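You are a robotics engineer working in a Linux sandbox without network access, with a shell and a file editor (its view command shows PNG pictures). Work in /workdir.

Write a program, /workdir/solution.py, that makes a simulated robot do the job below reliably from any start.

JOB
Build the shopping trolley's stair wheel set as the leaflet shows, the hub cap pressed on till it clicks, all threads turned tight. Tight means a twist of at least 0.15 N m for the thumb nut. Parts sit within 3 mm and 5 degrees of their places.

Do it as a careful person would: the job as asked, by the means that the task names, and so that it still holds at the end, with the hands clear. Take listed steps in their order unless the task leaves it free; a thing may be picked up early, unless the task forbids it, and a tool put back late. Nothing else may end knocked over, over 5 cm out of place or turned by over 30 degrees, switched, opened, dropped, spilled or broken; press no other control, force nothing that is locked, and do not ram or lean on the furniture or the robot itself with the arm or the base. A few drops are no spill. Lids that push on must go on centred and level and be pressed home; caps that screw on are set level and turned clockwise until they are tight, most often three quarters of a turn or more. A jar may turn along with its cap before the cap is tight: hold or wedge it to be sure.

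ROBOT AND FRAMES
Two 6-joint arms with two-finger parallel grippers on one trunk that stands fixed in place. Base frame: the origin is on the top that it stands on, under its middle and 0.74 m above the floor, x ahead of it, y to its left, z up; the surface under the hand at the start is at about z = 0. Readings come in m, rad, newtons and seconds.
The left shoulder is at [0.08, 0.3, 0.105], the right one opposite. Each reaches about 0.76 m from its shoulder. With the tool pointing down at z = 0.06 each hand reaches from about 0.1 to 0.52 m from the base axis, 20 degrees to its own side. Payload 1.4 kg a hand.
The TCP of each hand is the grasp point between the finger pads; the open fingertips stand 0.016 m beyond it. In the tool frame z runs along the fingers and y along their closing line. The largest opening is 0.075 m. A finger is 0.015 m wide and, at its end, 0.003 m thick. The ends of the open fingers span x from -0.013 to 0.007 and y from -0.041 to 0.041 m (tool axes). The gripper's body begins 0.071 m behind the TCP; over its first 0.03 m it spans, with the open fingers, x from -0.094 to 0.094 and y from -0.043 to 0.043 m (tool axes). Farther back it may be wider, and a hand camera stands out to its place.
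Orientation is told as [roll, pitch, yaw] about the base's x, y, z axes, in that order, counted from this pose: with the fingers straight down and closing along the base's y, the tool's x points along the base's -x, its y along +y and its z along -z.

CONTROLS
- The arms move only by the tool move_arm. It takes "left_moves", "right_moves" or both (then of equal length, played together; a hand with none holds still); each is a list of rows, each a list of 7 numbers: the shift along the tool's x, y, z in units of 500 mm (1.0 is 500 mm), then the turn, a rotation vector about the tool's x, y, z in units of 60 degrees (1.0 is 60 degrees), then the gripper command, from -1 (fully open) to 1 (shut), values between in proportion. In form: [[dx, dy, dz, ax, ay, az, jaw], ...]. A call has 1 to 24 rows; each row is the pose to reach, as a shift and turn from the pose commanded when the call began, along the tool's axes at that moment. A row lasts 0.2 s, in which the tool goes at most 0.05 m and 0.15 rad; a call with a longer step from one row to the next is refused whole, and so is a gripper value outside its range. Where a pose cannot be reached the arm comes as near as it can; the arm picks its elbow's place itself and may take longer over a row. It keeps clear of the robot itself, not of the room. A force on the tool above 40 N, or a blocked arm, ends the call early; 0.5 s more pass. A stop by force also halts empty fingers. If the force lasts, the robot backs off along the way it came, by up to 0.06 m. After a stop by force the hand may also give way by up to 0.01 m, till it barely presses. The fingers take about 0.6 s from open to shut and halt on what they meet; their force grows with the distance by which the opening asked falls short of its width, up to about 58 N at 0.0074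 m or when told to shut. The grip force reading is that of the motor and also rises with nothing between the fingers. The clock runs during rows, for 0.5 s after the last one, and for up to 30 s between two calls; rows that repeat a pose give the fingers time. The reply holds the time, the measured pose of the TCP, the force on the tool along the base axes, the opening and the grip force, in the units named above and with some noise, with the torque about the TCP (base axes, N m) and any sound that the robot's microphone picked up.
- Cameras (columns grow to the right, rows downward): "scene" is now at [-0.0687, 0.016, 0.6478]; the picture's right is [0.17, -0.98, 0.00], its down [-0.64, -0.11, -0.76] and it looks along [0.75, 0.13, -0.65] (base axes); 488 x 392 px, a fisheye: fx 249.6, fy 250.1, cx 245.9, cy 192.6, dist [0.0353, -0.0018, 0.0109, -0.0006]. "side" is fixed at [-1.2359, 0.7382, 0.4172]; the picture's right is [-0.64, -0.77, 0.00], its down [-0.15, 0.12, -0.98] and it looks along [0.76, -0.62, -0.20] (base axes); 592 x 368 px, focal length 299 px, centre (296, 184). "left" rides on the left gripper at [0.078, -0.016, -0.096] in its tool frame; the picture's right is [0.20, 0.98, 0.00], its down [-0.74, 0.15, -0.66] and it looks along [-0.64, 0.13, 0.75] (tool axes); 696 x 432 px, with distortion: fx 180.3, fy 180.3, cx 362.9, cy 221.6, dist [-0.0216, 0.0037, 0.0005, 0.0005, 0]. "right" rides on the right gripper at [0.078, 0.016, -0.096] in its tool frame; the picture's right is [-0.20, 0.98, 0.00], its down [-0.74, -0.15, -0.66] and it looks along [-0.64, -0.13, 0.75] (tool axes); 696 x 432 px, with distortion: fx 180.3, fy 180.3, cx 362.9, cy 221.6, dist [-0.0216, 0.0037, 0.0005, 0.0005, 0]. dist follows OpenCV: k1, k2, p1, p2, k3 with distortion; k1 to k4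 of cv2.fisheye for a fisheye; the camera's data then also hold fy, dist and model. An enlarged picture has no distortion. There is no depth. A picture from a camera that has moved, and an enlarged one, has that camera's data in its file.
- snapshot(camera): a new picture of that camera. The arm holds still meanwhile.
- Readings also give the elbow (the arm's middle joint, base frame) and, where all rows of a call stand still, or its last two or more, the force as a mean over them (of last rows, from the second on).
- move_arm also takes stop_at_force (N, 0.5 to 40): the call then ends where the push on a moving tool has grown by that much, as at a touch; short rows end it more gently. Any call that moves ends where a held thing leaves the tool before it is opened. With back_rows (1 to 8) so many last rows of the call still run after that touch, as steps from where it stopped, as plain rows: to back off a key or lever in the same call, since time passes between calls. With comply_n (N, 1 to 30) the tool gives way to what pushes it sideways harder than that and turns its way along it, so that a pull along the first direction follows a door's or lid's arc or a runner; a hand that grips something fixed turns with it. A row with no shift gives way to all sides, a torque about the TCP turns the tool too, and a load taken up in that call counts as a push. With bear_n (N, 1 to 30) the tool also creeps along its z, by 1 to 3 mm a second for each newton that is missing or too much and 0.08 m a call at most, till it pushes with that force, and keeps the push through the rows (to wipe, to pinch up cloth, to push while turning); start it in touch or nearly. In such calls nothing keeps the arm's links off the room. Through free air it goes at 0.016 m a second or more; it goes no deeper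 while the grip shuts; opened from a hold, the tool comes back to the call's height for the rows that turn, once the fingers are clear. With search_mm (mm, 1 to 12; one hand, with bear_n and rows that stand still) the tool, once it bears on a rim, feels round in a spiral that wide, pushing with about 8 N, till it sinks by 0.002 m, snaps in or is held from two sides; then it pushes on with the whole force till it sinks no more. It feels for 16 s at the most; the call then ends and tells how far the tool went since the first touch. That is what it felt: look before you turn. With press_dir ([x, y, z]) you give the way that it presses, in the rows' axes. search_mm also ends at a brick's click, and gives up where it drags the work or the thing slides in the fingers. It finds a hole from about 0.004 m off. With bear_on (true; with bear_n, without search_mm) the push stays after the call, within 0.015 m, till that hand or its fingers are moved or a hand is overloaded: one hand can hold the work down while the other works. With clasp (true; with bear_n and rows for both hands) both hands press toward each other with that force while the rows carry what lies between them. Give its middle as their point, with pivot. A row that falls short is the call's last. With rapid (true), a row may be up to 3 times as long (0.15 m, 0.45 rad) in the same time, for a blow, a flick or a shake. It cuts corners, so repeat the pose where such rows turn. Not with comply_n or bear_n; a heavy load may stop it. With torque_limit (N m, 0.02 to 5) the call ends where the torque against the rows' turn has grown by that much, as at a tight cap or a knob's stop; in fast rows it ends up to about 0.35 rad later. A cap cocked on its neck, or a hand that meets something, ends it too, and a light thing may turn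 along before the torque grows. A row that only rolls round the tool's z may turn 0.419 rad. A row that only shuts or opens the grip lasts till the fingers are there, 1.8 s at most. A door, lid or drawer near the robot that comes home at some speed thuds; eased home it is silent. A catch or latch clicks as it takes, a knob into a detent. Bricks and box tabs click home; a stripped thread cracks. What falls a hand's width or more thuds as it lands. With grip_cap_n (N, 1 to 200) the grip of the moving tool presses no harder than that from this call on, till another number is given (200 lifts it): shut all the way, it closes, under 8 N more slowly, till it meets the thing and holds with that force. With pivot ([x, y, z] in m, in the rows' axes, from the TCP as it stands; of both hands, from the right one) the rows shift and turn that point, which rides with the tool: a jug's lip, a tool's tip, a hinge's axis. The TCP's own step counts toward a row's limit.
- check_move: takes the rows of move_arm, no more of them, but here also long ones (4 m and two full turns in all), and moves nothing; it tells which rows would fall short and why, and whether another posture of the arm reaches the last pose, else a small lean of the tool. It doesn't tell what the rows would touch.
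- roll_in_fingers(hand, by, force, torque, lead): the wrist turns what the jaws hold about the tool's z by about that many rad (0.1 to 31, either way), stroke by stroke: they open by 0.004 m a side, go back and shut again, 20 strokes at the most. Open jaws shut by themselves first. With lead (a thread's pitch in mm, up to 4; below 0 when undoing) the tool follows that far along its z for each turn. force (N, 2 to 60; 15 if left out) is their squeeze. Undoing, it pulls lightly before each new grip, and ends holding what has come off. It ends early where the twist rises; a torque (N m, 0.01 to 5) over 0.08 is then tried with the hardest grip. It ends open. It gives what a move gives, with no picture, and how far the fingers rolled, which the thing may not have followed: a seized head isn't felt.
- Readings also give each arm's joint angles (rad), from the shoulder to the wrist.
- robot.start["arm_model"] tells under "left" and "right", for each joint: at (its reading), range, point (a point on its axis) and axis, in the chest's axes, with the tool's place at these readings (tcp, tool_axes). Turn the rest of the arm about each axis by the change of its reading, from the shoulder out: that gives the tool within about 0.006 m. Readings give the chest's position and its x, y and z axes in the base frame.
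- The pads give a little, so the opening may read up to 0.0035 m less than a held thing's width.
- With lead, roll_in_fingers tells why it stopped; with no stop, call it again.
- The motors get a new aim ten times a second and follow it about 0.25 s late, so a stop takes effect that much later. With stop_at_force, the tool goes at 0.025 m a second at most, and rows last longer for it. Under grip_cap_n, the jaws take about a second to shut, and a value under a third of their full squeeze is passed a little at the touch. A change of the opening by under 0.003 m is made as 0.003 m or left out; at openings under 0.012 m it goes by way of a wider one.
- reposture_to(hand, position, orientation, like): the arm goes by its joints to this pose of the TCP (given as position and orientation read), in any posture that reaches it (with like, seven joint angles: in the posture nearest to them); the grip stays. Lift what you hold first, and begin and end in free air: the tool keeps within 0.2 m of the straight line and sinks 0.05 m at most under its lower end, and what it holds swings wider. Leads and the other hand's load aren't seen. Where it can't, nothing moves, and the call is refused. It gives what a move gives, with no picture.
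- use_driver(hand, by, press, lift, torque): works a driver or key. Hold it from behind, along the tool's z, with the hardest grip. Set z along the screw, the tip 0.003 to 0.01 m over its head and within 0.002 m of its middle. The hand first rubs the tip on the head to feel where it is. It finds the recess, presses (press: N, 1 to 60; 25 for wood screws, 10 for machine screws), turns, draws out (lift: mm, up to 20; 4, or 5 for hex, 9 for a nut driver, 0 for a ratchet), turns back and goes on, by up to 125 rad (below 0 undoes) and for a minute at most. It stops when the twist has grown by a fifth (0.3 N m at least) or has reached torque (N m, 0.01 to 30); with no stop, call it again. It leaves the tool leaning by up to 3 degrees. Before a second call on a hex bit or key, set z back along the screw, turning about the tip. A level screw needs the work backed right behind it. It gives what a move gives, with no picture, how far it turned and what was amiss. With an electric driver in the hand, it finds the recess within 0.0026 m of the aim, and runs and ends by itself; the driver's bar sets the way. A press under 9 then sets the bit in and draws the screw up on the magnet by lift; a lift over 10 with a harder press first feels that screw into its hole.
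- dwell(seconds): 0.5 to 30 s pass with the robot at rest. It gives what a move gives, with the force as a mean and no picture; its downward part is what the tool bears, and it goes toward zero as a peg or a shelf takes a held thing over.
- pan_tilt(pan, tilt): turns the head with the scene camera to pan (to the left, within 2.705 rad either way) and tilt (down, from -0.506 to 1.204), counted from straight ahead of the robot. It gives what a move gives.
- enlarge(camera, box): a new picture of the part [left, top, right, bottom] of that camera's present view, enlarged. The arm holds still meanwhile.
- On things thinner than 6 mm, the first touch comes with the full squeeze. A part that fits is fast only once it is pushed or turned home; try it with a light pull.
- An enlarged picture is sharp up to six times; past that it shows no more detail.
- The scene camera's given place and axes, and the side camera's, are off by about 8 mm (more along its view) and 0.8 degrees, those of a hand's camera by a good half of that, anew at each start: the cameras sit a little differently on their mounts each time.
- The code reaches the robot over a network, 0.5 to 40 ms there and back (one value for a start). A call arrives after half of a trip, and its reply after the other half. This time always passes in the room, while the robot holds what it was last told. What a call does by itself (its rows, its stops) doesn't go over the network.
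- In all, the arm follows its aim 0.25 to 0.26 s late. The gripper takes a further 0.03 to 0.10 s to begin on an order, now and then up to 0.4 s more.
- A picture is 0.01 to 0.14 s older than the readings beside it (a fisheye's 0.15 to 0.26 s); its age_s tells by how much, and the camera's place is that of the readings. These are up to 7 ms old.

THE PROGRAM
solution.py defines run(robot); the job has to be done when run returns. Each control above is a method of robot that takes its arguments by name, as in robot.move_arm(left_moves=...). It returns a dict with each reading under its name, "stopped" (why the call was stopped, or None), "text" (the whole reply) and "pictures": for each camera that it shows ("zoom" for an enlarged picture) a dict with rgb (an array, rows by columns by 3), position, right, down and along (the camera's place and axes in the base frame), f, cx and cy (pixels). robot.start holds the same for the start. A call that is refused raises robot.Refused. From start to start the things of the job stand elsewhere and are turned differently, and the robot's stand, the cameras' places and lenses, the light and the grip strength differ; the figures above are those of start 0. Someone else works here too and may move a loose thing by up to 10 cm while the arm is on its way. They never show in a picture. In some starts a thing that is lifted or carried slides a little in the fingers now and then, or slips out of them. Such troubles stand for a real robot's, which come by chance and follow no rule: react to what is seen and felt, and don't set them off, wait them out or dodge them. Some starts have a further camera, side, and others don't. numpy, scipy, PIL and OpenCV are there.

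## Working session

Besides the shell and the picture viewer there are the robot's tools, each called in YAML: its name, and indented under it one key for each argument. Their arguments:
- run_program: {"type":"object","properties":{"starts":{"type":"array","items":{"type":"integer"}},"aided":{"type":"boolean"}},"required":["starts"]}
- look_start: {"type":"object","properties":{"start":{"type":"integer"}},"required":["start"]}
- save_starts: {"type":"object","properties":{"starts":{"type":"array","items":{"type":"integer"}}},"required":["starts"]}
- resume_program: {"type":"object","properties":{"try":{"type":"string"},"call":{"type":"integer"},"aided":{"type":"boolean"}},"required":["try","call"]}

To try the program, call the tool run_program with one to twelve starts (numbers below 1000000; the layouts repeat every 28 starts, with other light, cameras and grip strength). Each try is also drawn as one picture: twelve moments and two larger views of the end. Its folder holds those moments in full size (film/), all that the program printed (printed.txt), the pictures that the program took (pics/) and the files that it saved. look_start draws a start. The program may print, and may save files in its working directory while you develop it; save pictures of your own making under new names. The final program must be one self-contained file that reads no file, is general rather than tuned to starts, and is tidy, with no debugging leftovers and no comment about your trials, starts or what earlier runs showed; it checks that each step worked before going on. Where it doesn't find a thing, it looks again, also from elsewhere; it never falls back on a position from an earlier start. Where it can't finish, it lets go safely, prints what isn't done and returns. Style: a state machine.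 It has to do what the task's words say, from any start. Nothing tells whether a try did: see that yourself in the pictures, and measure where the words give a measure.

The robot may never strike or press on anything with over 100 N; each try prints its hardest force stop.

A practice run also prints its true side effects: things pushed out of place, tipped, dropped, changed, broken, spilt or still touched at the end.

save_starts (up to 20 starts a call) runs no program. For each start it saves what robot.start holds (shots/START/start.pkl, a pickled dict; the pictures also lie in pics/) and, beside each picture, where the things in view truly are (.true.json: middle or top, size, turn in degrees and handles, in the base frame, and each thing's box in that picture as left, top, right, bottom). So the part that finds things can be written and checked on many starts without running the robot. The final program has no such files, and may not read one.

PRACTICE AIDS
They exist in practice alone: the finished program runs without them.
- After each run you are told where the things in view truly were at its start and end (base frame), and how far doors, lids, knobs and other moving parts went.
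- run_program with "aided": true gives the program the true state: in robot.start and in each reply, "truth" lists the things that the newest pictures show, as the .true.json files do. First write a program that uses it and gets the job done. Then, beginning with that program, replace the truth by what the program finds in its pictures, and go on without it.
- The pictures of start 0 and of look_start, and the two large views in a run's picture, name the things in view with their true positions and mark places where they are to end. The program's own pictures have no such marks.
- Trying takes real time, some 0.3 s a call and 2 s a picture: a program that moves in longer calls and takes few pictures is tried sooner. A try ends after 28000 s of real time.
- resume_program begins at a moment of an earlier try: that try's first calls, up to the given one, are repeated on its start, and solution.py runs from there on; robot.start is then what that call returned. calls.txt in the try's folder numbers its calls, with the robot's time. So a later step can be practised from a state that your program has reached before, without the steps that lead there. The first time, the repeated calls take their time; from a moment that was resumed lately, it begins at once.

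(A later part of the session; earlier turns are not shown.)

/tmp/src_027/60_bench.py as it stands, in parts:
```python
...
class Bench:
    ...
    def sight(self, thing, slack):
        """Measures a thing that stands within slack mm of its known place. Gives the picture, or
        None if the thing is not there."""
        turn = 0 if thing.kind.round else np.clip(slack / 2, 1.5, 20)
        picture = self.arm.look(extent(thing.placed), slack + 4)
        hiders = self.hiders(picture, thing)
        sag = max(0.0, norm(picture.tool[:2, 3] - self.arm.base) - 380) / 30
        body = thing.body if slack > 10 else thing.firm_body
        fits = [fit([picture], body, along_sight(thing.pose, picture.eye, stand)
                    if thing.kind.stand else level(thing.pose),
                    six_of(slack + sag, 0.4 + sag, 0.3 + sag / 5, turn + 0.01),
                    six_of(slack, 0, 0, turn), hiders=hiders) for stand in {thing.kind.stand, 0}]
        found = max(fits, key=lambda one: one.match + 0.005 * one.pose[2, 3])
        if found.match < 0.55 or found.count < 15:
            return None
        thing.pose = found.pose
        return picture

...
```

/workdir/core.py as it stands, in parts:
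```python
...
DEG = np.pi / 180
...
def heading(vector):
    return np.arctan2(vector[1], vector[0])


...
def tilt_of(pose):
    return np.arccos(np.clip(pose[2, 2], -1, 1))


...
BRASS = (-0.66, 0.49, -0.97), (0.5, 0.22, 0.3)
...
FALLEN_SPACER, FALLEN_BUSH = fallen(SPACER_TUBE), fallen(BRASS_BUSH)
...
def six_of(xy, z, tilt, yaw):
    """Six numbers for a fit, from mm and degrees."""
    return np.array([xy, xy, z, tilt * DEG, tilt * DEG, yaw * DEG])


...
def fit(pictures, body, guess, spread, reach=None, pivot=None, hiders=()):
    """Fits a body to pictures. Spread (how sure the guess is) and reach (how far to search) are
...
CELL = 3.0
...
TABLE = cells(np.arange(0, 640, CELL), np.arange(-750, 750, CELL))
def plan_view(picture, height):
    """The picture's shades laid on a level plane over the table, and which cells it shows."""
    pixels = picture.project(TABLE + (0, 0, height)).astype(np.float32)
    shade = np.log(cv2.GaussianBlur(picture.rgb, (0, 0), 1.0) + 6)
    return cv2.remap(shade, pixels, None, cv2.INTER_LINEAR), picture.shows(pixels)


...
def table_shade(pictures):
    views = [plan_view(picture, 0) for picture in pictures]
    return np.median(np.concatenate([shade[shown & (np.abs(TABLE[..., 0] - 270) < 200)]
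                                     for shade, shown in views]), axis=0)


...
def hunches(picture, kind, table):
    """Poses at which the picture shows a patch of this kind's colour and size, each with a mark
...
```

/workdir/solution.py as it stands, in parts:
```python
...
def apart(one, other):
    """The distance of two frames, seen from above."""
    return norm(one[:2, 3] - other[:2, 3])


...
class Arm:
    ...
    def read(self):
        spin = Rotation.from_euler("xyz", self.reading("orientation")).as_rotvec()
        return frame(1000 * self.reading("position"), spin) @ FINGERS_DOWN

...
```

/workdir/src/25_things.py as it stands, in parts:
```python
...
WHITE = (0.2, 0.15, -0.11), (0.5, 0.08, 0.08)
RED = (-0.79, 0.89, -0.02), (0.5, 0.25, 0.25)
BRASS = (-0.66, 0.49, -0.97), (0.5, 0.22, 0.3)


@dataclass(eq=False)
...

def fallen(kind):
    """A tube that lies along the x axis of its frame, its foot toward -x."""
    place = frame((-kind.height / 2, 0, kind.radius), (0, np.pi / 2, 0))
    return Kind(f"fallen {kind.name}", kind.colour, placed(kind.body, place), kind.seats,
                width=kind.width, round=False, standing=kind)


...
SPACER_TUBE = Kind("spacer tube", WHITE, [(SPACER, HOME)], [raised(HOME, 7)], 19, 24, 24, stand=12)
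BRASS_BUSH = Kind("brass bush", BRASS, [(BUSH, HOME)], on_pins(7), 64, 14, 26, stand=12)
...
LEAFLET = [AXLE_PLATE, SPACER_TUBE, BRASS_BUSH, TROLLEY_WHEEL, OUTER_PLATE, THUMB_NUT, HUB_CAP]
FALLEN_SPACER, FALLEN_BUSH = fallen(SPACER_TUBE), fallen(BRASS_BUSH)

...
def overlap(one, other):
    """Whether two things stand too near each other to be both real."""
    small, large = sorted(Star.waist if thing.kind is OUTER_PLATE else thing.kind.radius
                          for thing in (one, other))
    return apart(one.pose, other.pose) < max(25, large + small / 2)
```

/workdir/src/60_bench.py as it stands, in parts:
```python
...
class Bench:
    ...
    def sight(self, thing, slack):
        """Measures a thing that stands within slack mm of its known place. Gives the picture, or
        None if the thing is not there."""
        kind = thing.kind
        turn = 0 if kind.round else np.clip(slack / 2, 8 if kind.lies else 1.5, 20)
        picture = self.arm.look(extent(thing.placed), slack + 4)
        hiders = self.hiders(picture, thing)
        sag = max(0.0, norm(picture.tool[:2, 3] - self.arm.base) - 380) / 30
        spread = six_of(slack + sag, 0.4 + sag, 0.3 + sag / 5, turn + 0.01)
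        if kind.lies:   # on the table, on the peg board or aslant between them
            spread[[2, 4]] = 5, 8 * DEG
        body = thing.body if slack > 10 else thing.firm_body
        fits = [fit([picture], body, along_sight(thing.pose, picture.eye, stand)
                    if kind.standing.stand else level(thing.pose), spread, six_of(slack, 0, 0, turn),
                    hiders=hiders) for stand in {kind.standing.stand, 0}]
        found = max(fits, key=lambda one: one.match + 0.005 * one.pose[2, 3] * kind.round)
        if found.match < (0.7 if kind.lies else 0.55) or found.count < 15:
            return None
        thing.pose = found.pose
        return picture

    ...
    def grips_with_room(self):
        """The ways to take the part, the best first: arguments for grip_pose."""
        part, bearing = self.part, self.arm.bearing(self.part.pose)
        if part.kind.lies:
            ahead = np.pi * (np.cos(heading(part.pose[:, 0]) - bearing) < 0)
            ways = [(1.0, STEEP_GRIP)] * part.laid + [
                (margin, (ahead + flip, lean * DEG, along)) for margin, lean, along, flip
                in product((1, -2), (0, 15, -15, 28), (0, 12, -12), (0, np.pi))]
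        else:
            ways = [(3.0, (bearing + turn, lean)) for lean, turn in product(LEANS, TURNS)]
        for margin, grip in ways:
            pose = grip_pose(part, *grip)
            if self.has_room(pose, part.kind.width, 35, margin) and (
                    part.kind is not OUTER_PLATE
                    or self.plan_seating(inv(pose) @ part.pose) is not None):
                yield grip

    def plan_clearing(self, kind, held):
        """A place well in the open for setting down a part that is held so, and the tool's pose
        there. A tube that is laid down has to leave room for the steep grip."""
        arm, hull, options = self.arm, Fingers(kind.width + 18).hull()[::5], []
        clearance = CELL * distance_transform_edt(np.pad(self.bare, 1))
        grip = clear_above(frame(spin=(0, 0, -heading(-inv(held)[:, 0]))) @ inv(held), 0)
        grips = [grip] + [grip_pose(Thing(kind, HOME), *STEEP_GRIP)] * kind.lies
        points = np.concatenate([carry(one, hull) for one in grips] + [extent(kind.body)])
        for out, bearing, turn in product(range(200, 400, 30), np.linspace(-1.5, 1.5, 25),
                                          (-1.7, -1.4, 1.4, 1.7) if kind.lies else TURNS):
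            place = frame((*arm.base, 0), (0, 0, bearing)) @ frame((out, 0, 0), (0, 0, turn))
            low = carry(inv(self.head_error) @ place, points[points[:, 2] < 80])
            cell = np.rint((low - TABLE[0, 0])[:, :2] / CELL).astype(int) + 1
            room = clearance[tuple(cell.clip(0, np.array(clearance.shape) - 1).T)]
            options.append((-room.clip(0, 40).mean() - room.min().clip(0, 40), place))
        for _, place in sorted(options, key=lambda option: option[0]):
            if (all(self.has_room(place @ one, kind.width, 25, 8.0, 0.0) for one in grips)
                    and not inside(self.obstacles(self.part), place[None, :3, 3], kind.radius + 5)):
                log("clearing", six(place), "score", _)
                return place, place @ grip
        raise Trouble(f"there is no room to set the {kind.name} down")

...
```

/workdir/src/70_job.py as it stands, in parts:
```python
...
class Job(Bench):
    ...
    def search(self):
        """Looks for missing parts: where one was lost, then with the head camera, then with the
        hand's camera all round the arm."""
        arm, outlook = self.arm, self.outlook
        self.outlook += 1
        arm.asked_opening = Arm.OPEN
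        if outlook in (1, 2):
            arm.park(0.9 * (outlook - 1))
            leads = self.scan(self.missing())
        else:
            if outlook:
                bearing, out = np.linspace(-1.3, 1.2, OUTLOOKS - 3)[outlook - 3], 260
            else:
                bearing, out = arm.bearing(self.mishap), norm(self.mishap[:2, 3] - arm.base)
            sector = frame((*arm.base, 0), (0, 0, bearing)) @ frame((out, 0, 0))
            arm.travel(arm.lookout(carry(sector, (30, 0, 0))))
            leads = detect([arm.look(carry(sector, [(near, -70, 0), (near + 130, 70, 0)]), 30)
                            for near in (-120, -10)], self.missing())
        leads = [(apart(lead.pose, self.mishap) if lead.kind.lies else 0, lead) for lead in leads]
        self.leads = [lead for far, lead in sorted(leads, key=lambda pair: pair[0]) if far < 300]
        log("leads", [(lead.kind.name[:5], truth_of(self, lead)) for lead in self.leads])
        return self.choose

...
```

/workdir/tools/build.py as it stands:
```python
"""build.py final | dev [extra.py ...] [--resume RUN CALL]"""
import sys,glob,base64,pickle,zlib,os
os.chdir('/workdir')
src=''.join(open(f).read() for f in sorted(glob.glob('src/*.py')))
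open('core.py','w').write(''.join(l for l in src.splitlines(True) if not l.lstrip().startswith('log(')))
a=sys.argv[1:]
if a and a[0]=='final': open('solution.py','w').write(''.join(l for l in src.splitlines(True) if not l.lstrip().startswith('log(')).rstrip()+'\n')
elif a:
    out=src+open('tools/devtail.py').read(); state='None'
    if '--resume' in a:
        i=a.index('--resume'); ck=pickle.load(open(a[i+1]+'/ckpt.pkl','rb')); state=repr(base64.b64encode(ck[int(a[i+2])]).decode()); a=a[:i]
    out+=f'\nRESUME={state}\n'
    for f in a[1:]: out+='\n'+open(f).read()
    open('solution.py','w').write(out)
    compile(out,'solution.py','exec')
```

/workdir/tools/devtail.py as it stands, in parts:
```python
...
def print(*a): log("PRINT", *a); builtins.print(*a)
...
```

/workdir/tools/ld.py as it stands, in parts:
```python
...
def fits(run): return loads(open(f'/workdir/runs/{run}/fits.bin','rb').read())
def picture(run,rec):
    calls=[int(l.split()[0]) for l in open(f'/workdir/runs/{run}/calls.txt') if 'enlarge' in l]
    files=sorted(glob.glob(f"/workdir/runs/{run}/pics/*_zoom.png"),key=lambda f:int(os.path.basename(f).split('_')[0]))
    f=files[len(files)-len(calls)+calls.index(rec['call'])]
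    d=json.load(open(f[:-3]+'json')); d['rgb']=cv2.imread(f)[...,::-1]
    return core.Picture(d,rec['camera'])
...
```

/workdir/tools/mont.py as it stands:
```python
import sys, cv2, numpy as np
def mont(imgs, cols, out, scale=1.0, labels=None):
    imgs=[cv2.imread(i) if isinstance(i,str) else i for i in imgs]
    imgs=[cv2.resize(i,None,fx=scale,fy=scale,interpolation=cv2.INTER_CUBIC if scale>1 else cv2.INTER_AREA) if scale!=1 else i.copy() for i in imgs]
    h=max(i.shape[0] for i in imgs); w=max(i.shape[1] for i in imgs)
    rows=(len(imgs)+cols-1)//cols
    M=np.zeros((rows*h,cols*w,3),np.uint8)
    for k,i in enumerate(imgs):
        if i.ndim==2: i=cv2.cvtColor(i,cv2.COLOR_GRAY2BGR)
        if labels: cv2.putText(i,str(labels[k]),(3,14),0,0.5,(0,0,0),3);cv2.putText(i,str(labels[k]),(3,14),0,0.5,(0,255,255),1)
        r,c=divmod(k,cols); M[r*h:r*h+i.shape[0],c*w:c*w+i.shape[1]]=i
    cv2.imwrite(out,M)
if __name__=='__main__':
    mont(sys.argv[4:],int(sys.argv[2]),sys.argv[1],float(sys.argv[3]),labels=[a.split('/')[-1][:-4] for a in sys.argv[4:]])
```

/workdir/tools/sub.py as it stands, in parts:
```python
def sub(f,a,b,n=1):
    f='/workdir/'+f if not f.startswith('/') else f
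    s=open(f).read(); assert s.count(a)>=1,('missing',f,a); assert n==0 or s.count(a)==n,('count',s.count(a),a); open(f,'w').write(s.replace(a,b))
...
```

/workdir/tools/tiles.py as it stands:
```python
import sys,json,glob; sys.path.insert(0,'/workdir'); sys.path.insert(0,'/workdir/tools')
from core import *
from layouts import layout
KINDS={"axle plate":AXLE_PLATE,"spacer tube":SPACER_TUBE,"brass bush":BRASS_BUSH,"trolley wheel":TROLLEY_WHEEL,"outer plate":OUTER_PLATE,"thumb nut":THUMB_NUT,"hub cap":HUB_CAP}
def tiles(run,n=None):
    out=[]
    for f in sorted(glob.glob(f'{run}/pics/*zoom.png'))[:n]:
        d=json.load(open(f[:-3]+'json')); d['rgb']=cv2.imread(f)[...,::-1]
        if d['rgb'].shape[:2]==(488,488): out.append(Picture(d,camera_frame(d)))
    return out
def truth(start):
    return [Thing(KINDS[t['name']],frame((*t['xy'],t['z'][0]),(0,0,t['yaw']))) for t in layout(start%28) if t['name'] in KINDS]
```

View /tmp/m.png

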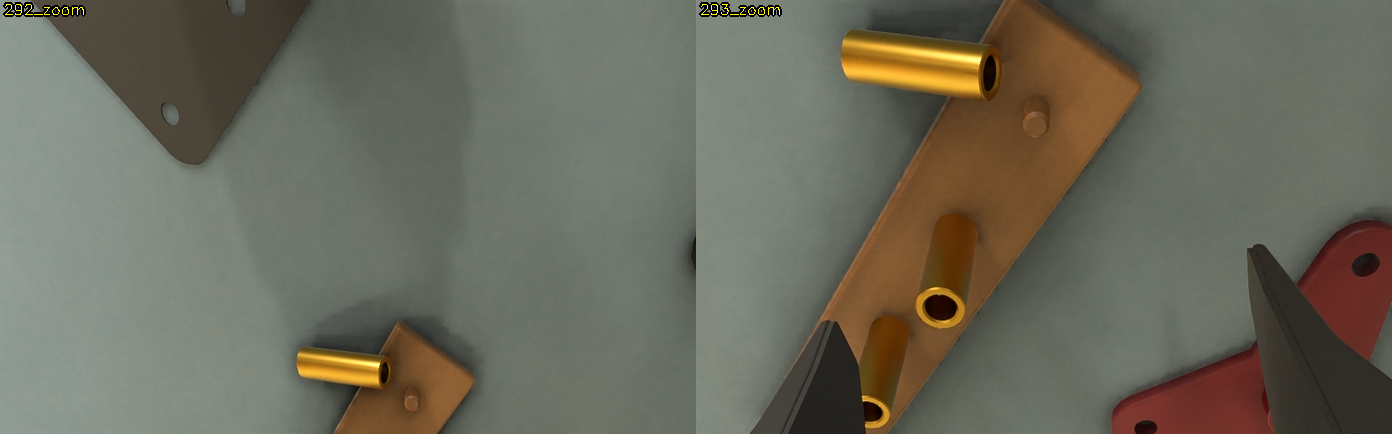

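```bash
cd /workdir; cat > /tmp/t6.py <<'E'
import sys; sys.path.insert(0,'/workdir/tools')
from ld import *
import core
from core import *
run='028_start73'
F=fits(run)
recs={r['call']:r for r in F if r['call'] in (262,263)}
print([(r['k'],r['call'],r['who']) for r in F if 260<r['call']<265])
cam=[r for r in F if r['call']==263][0]['camera']
calls=[int(l.split()[0]) for l in open(f'runs/{run}/calls.txt') if 'enlarge' in l]
pics=[picture(run,dict(call=c,camera=cam)) for c in (262,263)]
for col in [BRASS,((-0.3,0.49,-0.97),(0.8,0.22,0.3)),((-0.3,0.45,-0.95),(0.8,0.22,0.35))]:
    FALLEN_BUSH.colour=col
    table=table_shade(pics)
    for p in pics:
        for pose,mark in hunches(p,FALLEN_BUSH,table)[:4]:
            f=fit([p],FALLEN_BUSH.body,pose,six_of(15,12,1,9.01),six_of(12,0,0,9))
            sp=six_of(15,12,1,9.01); sp[4]=12*DEG
            g=fit([p],FALLEN_BUSH.body,pose,sp,six_of(12,0,0,9))
            print(pose[:2,3],round(heading(pose[:,0])/DEG),'%.2f'%mark,'%.2f'%f.match,'%.2f'%g.match,g.pose[:3,3],tilt_of(g.pose)/DEG)
        print()
    sh,_=plan_view(pics[1],10); 
    c=np.rint((np.array([179,-403])-TABLE[0,0,:2])/CELL).astype(int)
    s=(sh-table)[c[0]-4:c[0]+5:2,c[1]-2:c[1]+3].reshape(-1,3); r,g,b=s.T
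    if col is BRASS: print(np.round(np.c_[(r+g+b)/3,r-g,b-g],2).T.tolist())
E
python3 /tmp/t6.py
```

```text
[(99, 263, 'detect<search'), (100, 263, 'detect<search'), (101, 263, 'detect<search'), (102, 263, 'detect<search'), (103, 263, 'detect<search'), (104, 263, 'detect<search'), (105, 263, 'detect<search'), (106, 263, 'detect<search'), (107, 263, 'detect<search')]
[ 189. -402.] 48 0.26 0.69 0.73 [ 186.6 -405.5    1.4] 5.161801103663269

[ 261. -510.] 132 0.29 0.41 0.41 [ 250.9 -496.9    7.1] 1.4791510528415424
[ 189. -402.] 48 0.26 0.78 0.78 [ 189.9 -410.1  -15.5] 1.3575700148710599
[ 240. -453.] 156 0.24 0.26 0.26 [ 233.7 -456.4   -0. ] 4.603466988055457

[[-0.2199999988079071, -0.3100000023841858, -0.20999999344348907, -4.71999979019165, -4.71999979019165, -0.5899999737739563, -0.7400000095367432, -0.5899999737739563, -0.4300000071525574, -0.3700000047683716, 0.2199999988079071, -0.25, -0.5199999809265137, -0.7400000095367432, -0.6100000143051147, -0.15000000596046448, -0.1599999964237213, 0.46000000834465027, -0.4300000071525574, -0.4699999988079071, 0.11999999731779099, 0.20999999344348907, -0.23000000417232513, -0.019999999552965164, 0.5899999737739563], [-0.029999999329447746, -0.019999999552965164, -0.019999999552965164, 0.03999999910593033, 0.03999999910593033, 0.2199999988079071, -0.019999999552965164, -0.009999999776482582, -0.009999999776482582, -0.009999999776482582, 0.3100000023841858, 0.33000001311302185, 0.18000000715255737, -0.0, 0.0, 0.4399999976158142, 0.38999998569488525, 0.18000000715255737, 0.3400000035762787, 0.14000000059604645, 0.33000001311302185, 0.3400000035762787, 0.4300000071525574, 0.3700000047683716, 0.09000000357627869], [0.029999999329447746, 0.029999999329447746, 0.029999999329447746, 0.10999999940395355, 0.10999999940395355, -0.6200000047683716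, 0.03999999910593033, 0.029999999329447746, 0.019999999552965164, 0.029999999329447746, -0.9599999785423279, -1.0299999713897705, -0.4399999976158142, 0.029999999329447746, 0.03999999910593033, -1.2400000095367432, -1.1299999952316284, -0.7300000190734863, -1.0700000524520874, -0.25999999046325684, -1.0399999618530273, -1.100000023841858, -1.25, -1.100000023841858, -0.5400000214576721]]
[ 186. -408.] 36 0.50 0.75 0.77 [ 186.6 -405.6    1.5] 4.325586371396797

[ 186. -408.] 36 0.49 0.65 0.71 [ 187.1 -411.3  -12.7] 4.033317163238126
[ 261. -510.] 132 0.32 0.41 0.41 [ 250.9 -496.9    7.1] 1.4791510528415424
[ 240. -456.] 156 0.25 0.31 0.26 [ 233.6 -457.9   -1.6] 2.9891004929316565

[ 186. -408.] 36 0.52 0.75 0.77 [ 186.6 -405.6    1.5] 4.325586371396797

[ 186. -408.] 36 0.51 0.65 0.71 [ 187.1 -411.3  -12.7] 4.033317163238126
[ 261. -510.] 132 0.34 0.41 0.41 [ 250.9 -496.9    7.1] 1.4791510528415424
[ 237. -456.] 0 0.30 0.38 0.34 [ 233.8 -466.     0.6] 0.8043776586464967
[ 225. -417.] 36 0.20 0.33 0.37 [ 218.3 -402.3    7.9] 5.045269294605008
```

```bash
cd /workdir; cp -r src /tmp/src_028; cat > /tmp/e1.py <<'E'
import sys; sys.path.insert(0,'/workdir/tools')
from sub import *
T='src/25_things.py'; B='src/60_bench.py'; J='src/70_job.py'
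sub(T,'''BRASS = (-0.66, 0.49, -0.97), (0.5, 0.22, 0.3)
''','''BRASS = (-0.66, 0.49, -0.97), (0.5, 0.22, 0.3)
GLEAMING_BRASS = (-0.3, 0.45, -0.95), (0.8, 0.22, 0.35)
''')
sub(T,'def fallen(kind):','def fallen(kind, colour):')
sub(T,'f"fallen {kind.name}", kind.colour, placed','f"fallen {kind.name}", colour, placed')
sub(T,'fallen(SPACER_TUBE), fallen(BRASS_BUSH)','fallen(SPACER_TUBE, WHITE), fallen(BRASS_BUSH, GLEAMING_BRASS)')
sub(T,'''    """Whether two things stand too near each other to be both real."""
''','''    """Whether two things are too near each other to be both real."""
    if one.kind.lies and other.kind.stand and other.kind is not one.kind.standing:
        return False
''')
sub(B,'found.match < (0.7 if kind.lies else 0.55) or','found.match < 0.55 or')
sub(B,'(0, 15, -15, 28), (0, 12, -12)','(0, 15, -15, 28, -28, 40), (0, 12, -12)')
sub(B,'range(200, 400, 30)','range(200, 370, 30)')
sub(B,'kind.width, 25, 8.0, 0.0)','kind.width, 45, 8.0, 0.0)')
sub(J,'''        leads = [(apart(lead.pose, self.mishap) if lead.kind.lies else 0, lead) for lead in leads]
        self.leads = [lead for far, lead in sorted(leads, key=lambda pair: pair[0]) if far < 300]
''','''        if self.mishap is not None:
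            leads = [lead for lead in leads if apart(lead.pose, self.mishap) < 300]
            leads.sort(key=lambda lead: apart(lead.pose, self.mishap) * lead.kind.lies)
        self.leads = leads
''')
E
cat tools/sub.py; python3 /tmp/e1.py; python3 tools/build.py dev; grep -n "x_drop\|DEV DROP" solution.py | head; grep -E "PRINT|verified" runs/028_start86/dev.txt | head -8; grep -n "no longer" runs/028_start86/dev.txt
```

```text
def sub(f,a,b,n=1):
    f='/workdir/'+f if not f.startswith('/') else f
    s=open(f).read(); assert s.count(a)>=1,('missing',f,a); assert n==0 or s.count(a)==n,('count',s.count(a),a); open(f,'w').write(s.replace(a,b))
def cut(f,a,b,new):
    "replace from a up to (not including) b"
    f='/workdir/'+f; s=open(f).read(); i=s.index(a); j=s.index(b,i+1); open(f,'w').write(s[:i]+new+s[j:])
[52 95s] verified True wheel T(10,-6,1.2|z0 y-65)
[56 98s] verified True wheel T(8,-4,0.6|z0 y-105)
[60 101s] verified True wheel T(8,-6,1.3|z0 y-69)
[64 106s] verified True hub cap T(15,-3,-0.3|z0 y-78)
[68 110s] verified True thumb nut T(10,-3,-0.0|z0 y-94)
[72 111s] verified True thumb nut T(11,-5,0.0|z0 y-105)
[76 113s] verified True thumb nut T(10,-4,-0.0|z0 y-122)
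[80 117s] verified True spacer tube T(16,-5,-0.3|z12 y-58)
181:[103 136s] PRINT In 'approach': the spacer tube is no longer where it was.
```

```bash
cd /workdir; sed -n 165,200p runs/028_start86/dev.txt | sed -E 's/ sd \[.*//; s/  +/ /g' | cut -c1-190; python3 tools/mont.py /tmp/m.png 2 0.8 $(ls runs/028_start86/fit*_c10[23].jpg | head -4)
```

```text
[92 122s] STATE arrange 
[93 125s] move_arm 9 [278. 113.5 132.2] F [-1.0, 2.0, -1.0] M [0.01, -0.04, 0.06] w 75.0 0.0 
[94 125s] fit 50 sight<sight_axle match 0.89 n 318 step [ 0.32 1.45 -0.32 0.33 -0. -0.04]
[94 125s] arrange [0. 0.] -1.9221169925501292e-07
[94 125s] STATE choose 
[94 125s] STATE approach spacer tube
[96 130s] move_arm 17 [ 265.3 -214.7 89.3] F [-0.9, 5.8, -1.3] M [-0.03, 0.01, -0.12] w 42.0 0.1 
[97 132s] move_arm 3 [ 269.2 -223.5 110.2] F [-1.7, 1.9, -0.9] M [-0.05, -0.02, 0.04] w 42.0 0.0 
[98 133s] move_arm 4 [ 266.6 -217.1 91.2] F [-2.2, 4.4, -1.5] M [-0.06, 0.0, -0.03] w 42.0 0.1 
[99 134s] move_arm 3 [ 267.1 -218.8 99.8] F [-3.1, 6.9, -4.1] M [-0.06, -0.01, -0.02] w 42.0 0.0 
[100 135s] move_arm 2 [ 267.5 -219.8 97.9] F [1.6, -3.9, 1.6] M [0.06, 0.06, -0.01] w 42.0 0.1 
[101 135s] fit 51 sight<approach match 0.92 n 89 step [-6.58 8.26 10.53 -0.41 -0.13 -0. ]
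[101 135s] fit 52 sight<approach match 0.93 n 90 step [-0.42 -3.13 -1.43 -0.42 -0.13 -0. ]
[102 136s] move_arm 2 [ 266.9 -221.4 82.4] F [-0.5, 2.3, -1.4] M [-0.05, -0.01, -0.04] w 42.0 0.0 
[103 136s] fit 53 sight<approach match 0.22 n 19 step [-1.39 -1.44 0.26 -0.33 0.66 -0. ]
[103 136s] fit 54 sight<approach match 0.21 n 20 step [ 3.35 8.82 1.04 1.91 -2.95 0. ]
[103 136s] PRINT In 'approach': the spacer tube is no longer where it was.
[103 136s] STATE recover spacer tube
[104 137s] move_arm 2 [ 268.6 -222.6 84.2] F [0.4, 0.6, -0.1] M [-0.04, 0.0, -0.02] w 42.0 0.0 
[105 138s] move_arm 2 [ 269.4 -222.7 82.9] F [-4.1, 10.3, -4.0] M [-0.04, -0.05, 0.0] w 42.0 0.2 
[106 139s] move_arm 1 [ 269. -222.7 84.1] F [-1.2, 1.3, -1.4] M [0.03, -0.03, 0.02] w 56.1 0.1 
[107 141s] move_arm 8 [ 269.6 -221.8 128.7] F [1.5, -2.2, 0.0] M [-0.01, -0.01, 0.04] w 56.1 0.1 
[108 142s] move_arm 2 [ 386.9 -298.5 425.1] F [0.1, 0.0, -0.4] M [0.03, 0.0, 0.02] w 75.0 0.0 
[108 142s] STATE choose spacer tube
[108 142s] STATE search 
[109 145s] move_arm 12 [184.8 17.1 127.9] F [0.7, -4.6, 2.8] M [0.09, 0.01, 0.06] w 75.0 0.1 
[111 145s] fit 55 detect<search match 0.17 n 8 step [-5.23 10.67 0.71 -0.11 0.1 0. ]
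[111 145s] fit 56 detect<search match 0.58 n 26 step [-1.83 2.9 -2.49 0.01 -0.04 -0. ]
[111 145s] fit 57 detect<search match 0.31 n 24 step [ 6.59 -3.18 -1.22 -0.16 0.27 -0. ]
[111 145s] fit 58 detect<search match 0.31 n 30 step [ 1.8 6.75 -0.16 -0.01 0.04 5.11]
[111 145s] fit 59 detect<search match 0.20 n 18 step [ 7.21 -4.61 0.53 -0. -0.15 -2.49]
[111 145s] fit 60 detect<search match 0.31 n 33 step [ 1.67 -2.01 3.65 -0.01 0.11 5.81]
[111 145s] fit 61 detect<search match 0.14 n 14 step [-10.33 12.94 -1.36 0.1 -0.11 0. ]
[111 145s] fit 62 detect<search match 0.35 n 35 step [-16.46 15.09 3.47 -0.33 0.85 0. ]
[111 145s] fit 63 detect<search match 0.43 n 20 step [-8.09 -4.94 1.24 0.13 -0.37 0. ]
[111 145s] fit 64 detect<search match 0.48 n 21 step [ 15.39 -13.88 -0.91 0.03 -0.19 0. ]
```

View /tmp/m.png

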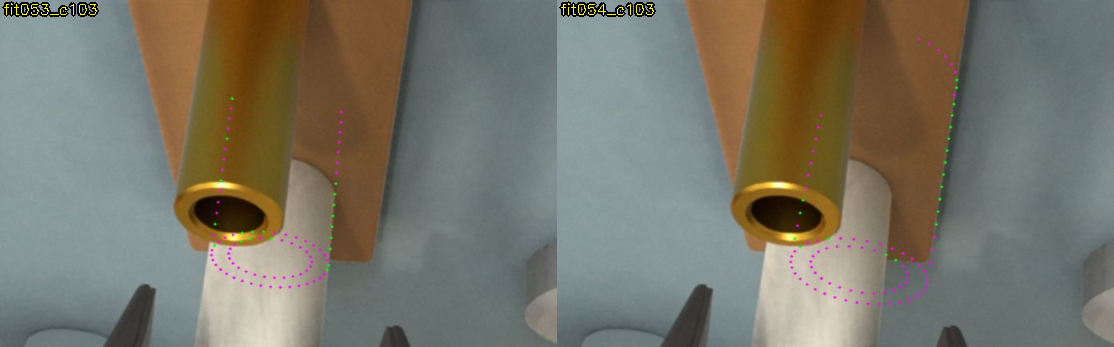

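```bash
cd /workdir; for d in runs/02[4-7]_start*; do s=${d##*start}; echo -n "$(basename $d) L$((s%28)) fin=$(grep -c 'STATE finish' $d/dev.txt) nd=$(grep -c 'Not done' $d/dev.txt); "; done; echo; python3 tools/build.py dev; python3 -c "import ast;ast.parse(open('solution.py').read())"; tail -3 solution.py
```

```text
024_start56 L0 fin=1 nd=4; 024_start58 L2 fin=0 nd=0; 024_start64 L8 fin=1 nd=4; 024_start68 L12 fin=1 nd=4; 024_start70 L14 fin=1 nd=4; 024_start73 L17 fin=1 nd=12; 024_start79 L23 fin=1 nd=4; 024_start81 L25 fin=1 nd=4; 025_start57 L1 fin=1 nd=4; 025_start58 L2 fin=0 nd=0; 025_start62 L6 fin=1 nd=0; 025_start66 L10 fin=1 nd=0; 025_start73 L17 fin=1 nd=0; 025_start77 L21 fin=0 nd=0; 025_start79 L23 fin=1 nd=4; 025_start81 L25 fin=0 nd=1; 026_start57 L1 fin=0 nd=0; 027_start105 L21 fin=1 nd=1; 027_start109 L25 fin=1 nd=0; 027_start59 L3 fin=1 nd=0; 027_start60 L4 fin=1 nd=0; 027_start61 L5 fin=1 nd=9; 027_start63 L7 fin=1 nd=0; 027_start65 L9 fin=1 nd=0; 027_start67 L11 fin=1 nd=0; 027_start69 L13 fin=1 nd=0; 027_start71 L15 fin=1 nd=0; 027_start72 L16 fin=1 nd=0; 027_start86 L2 fin=1 nd=12; 
        log("cpu", time.process_time(), "real", time.time() - _T0, "calls", _D.used)

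RESUME=None
```

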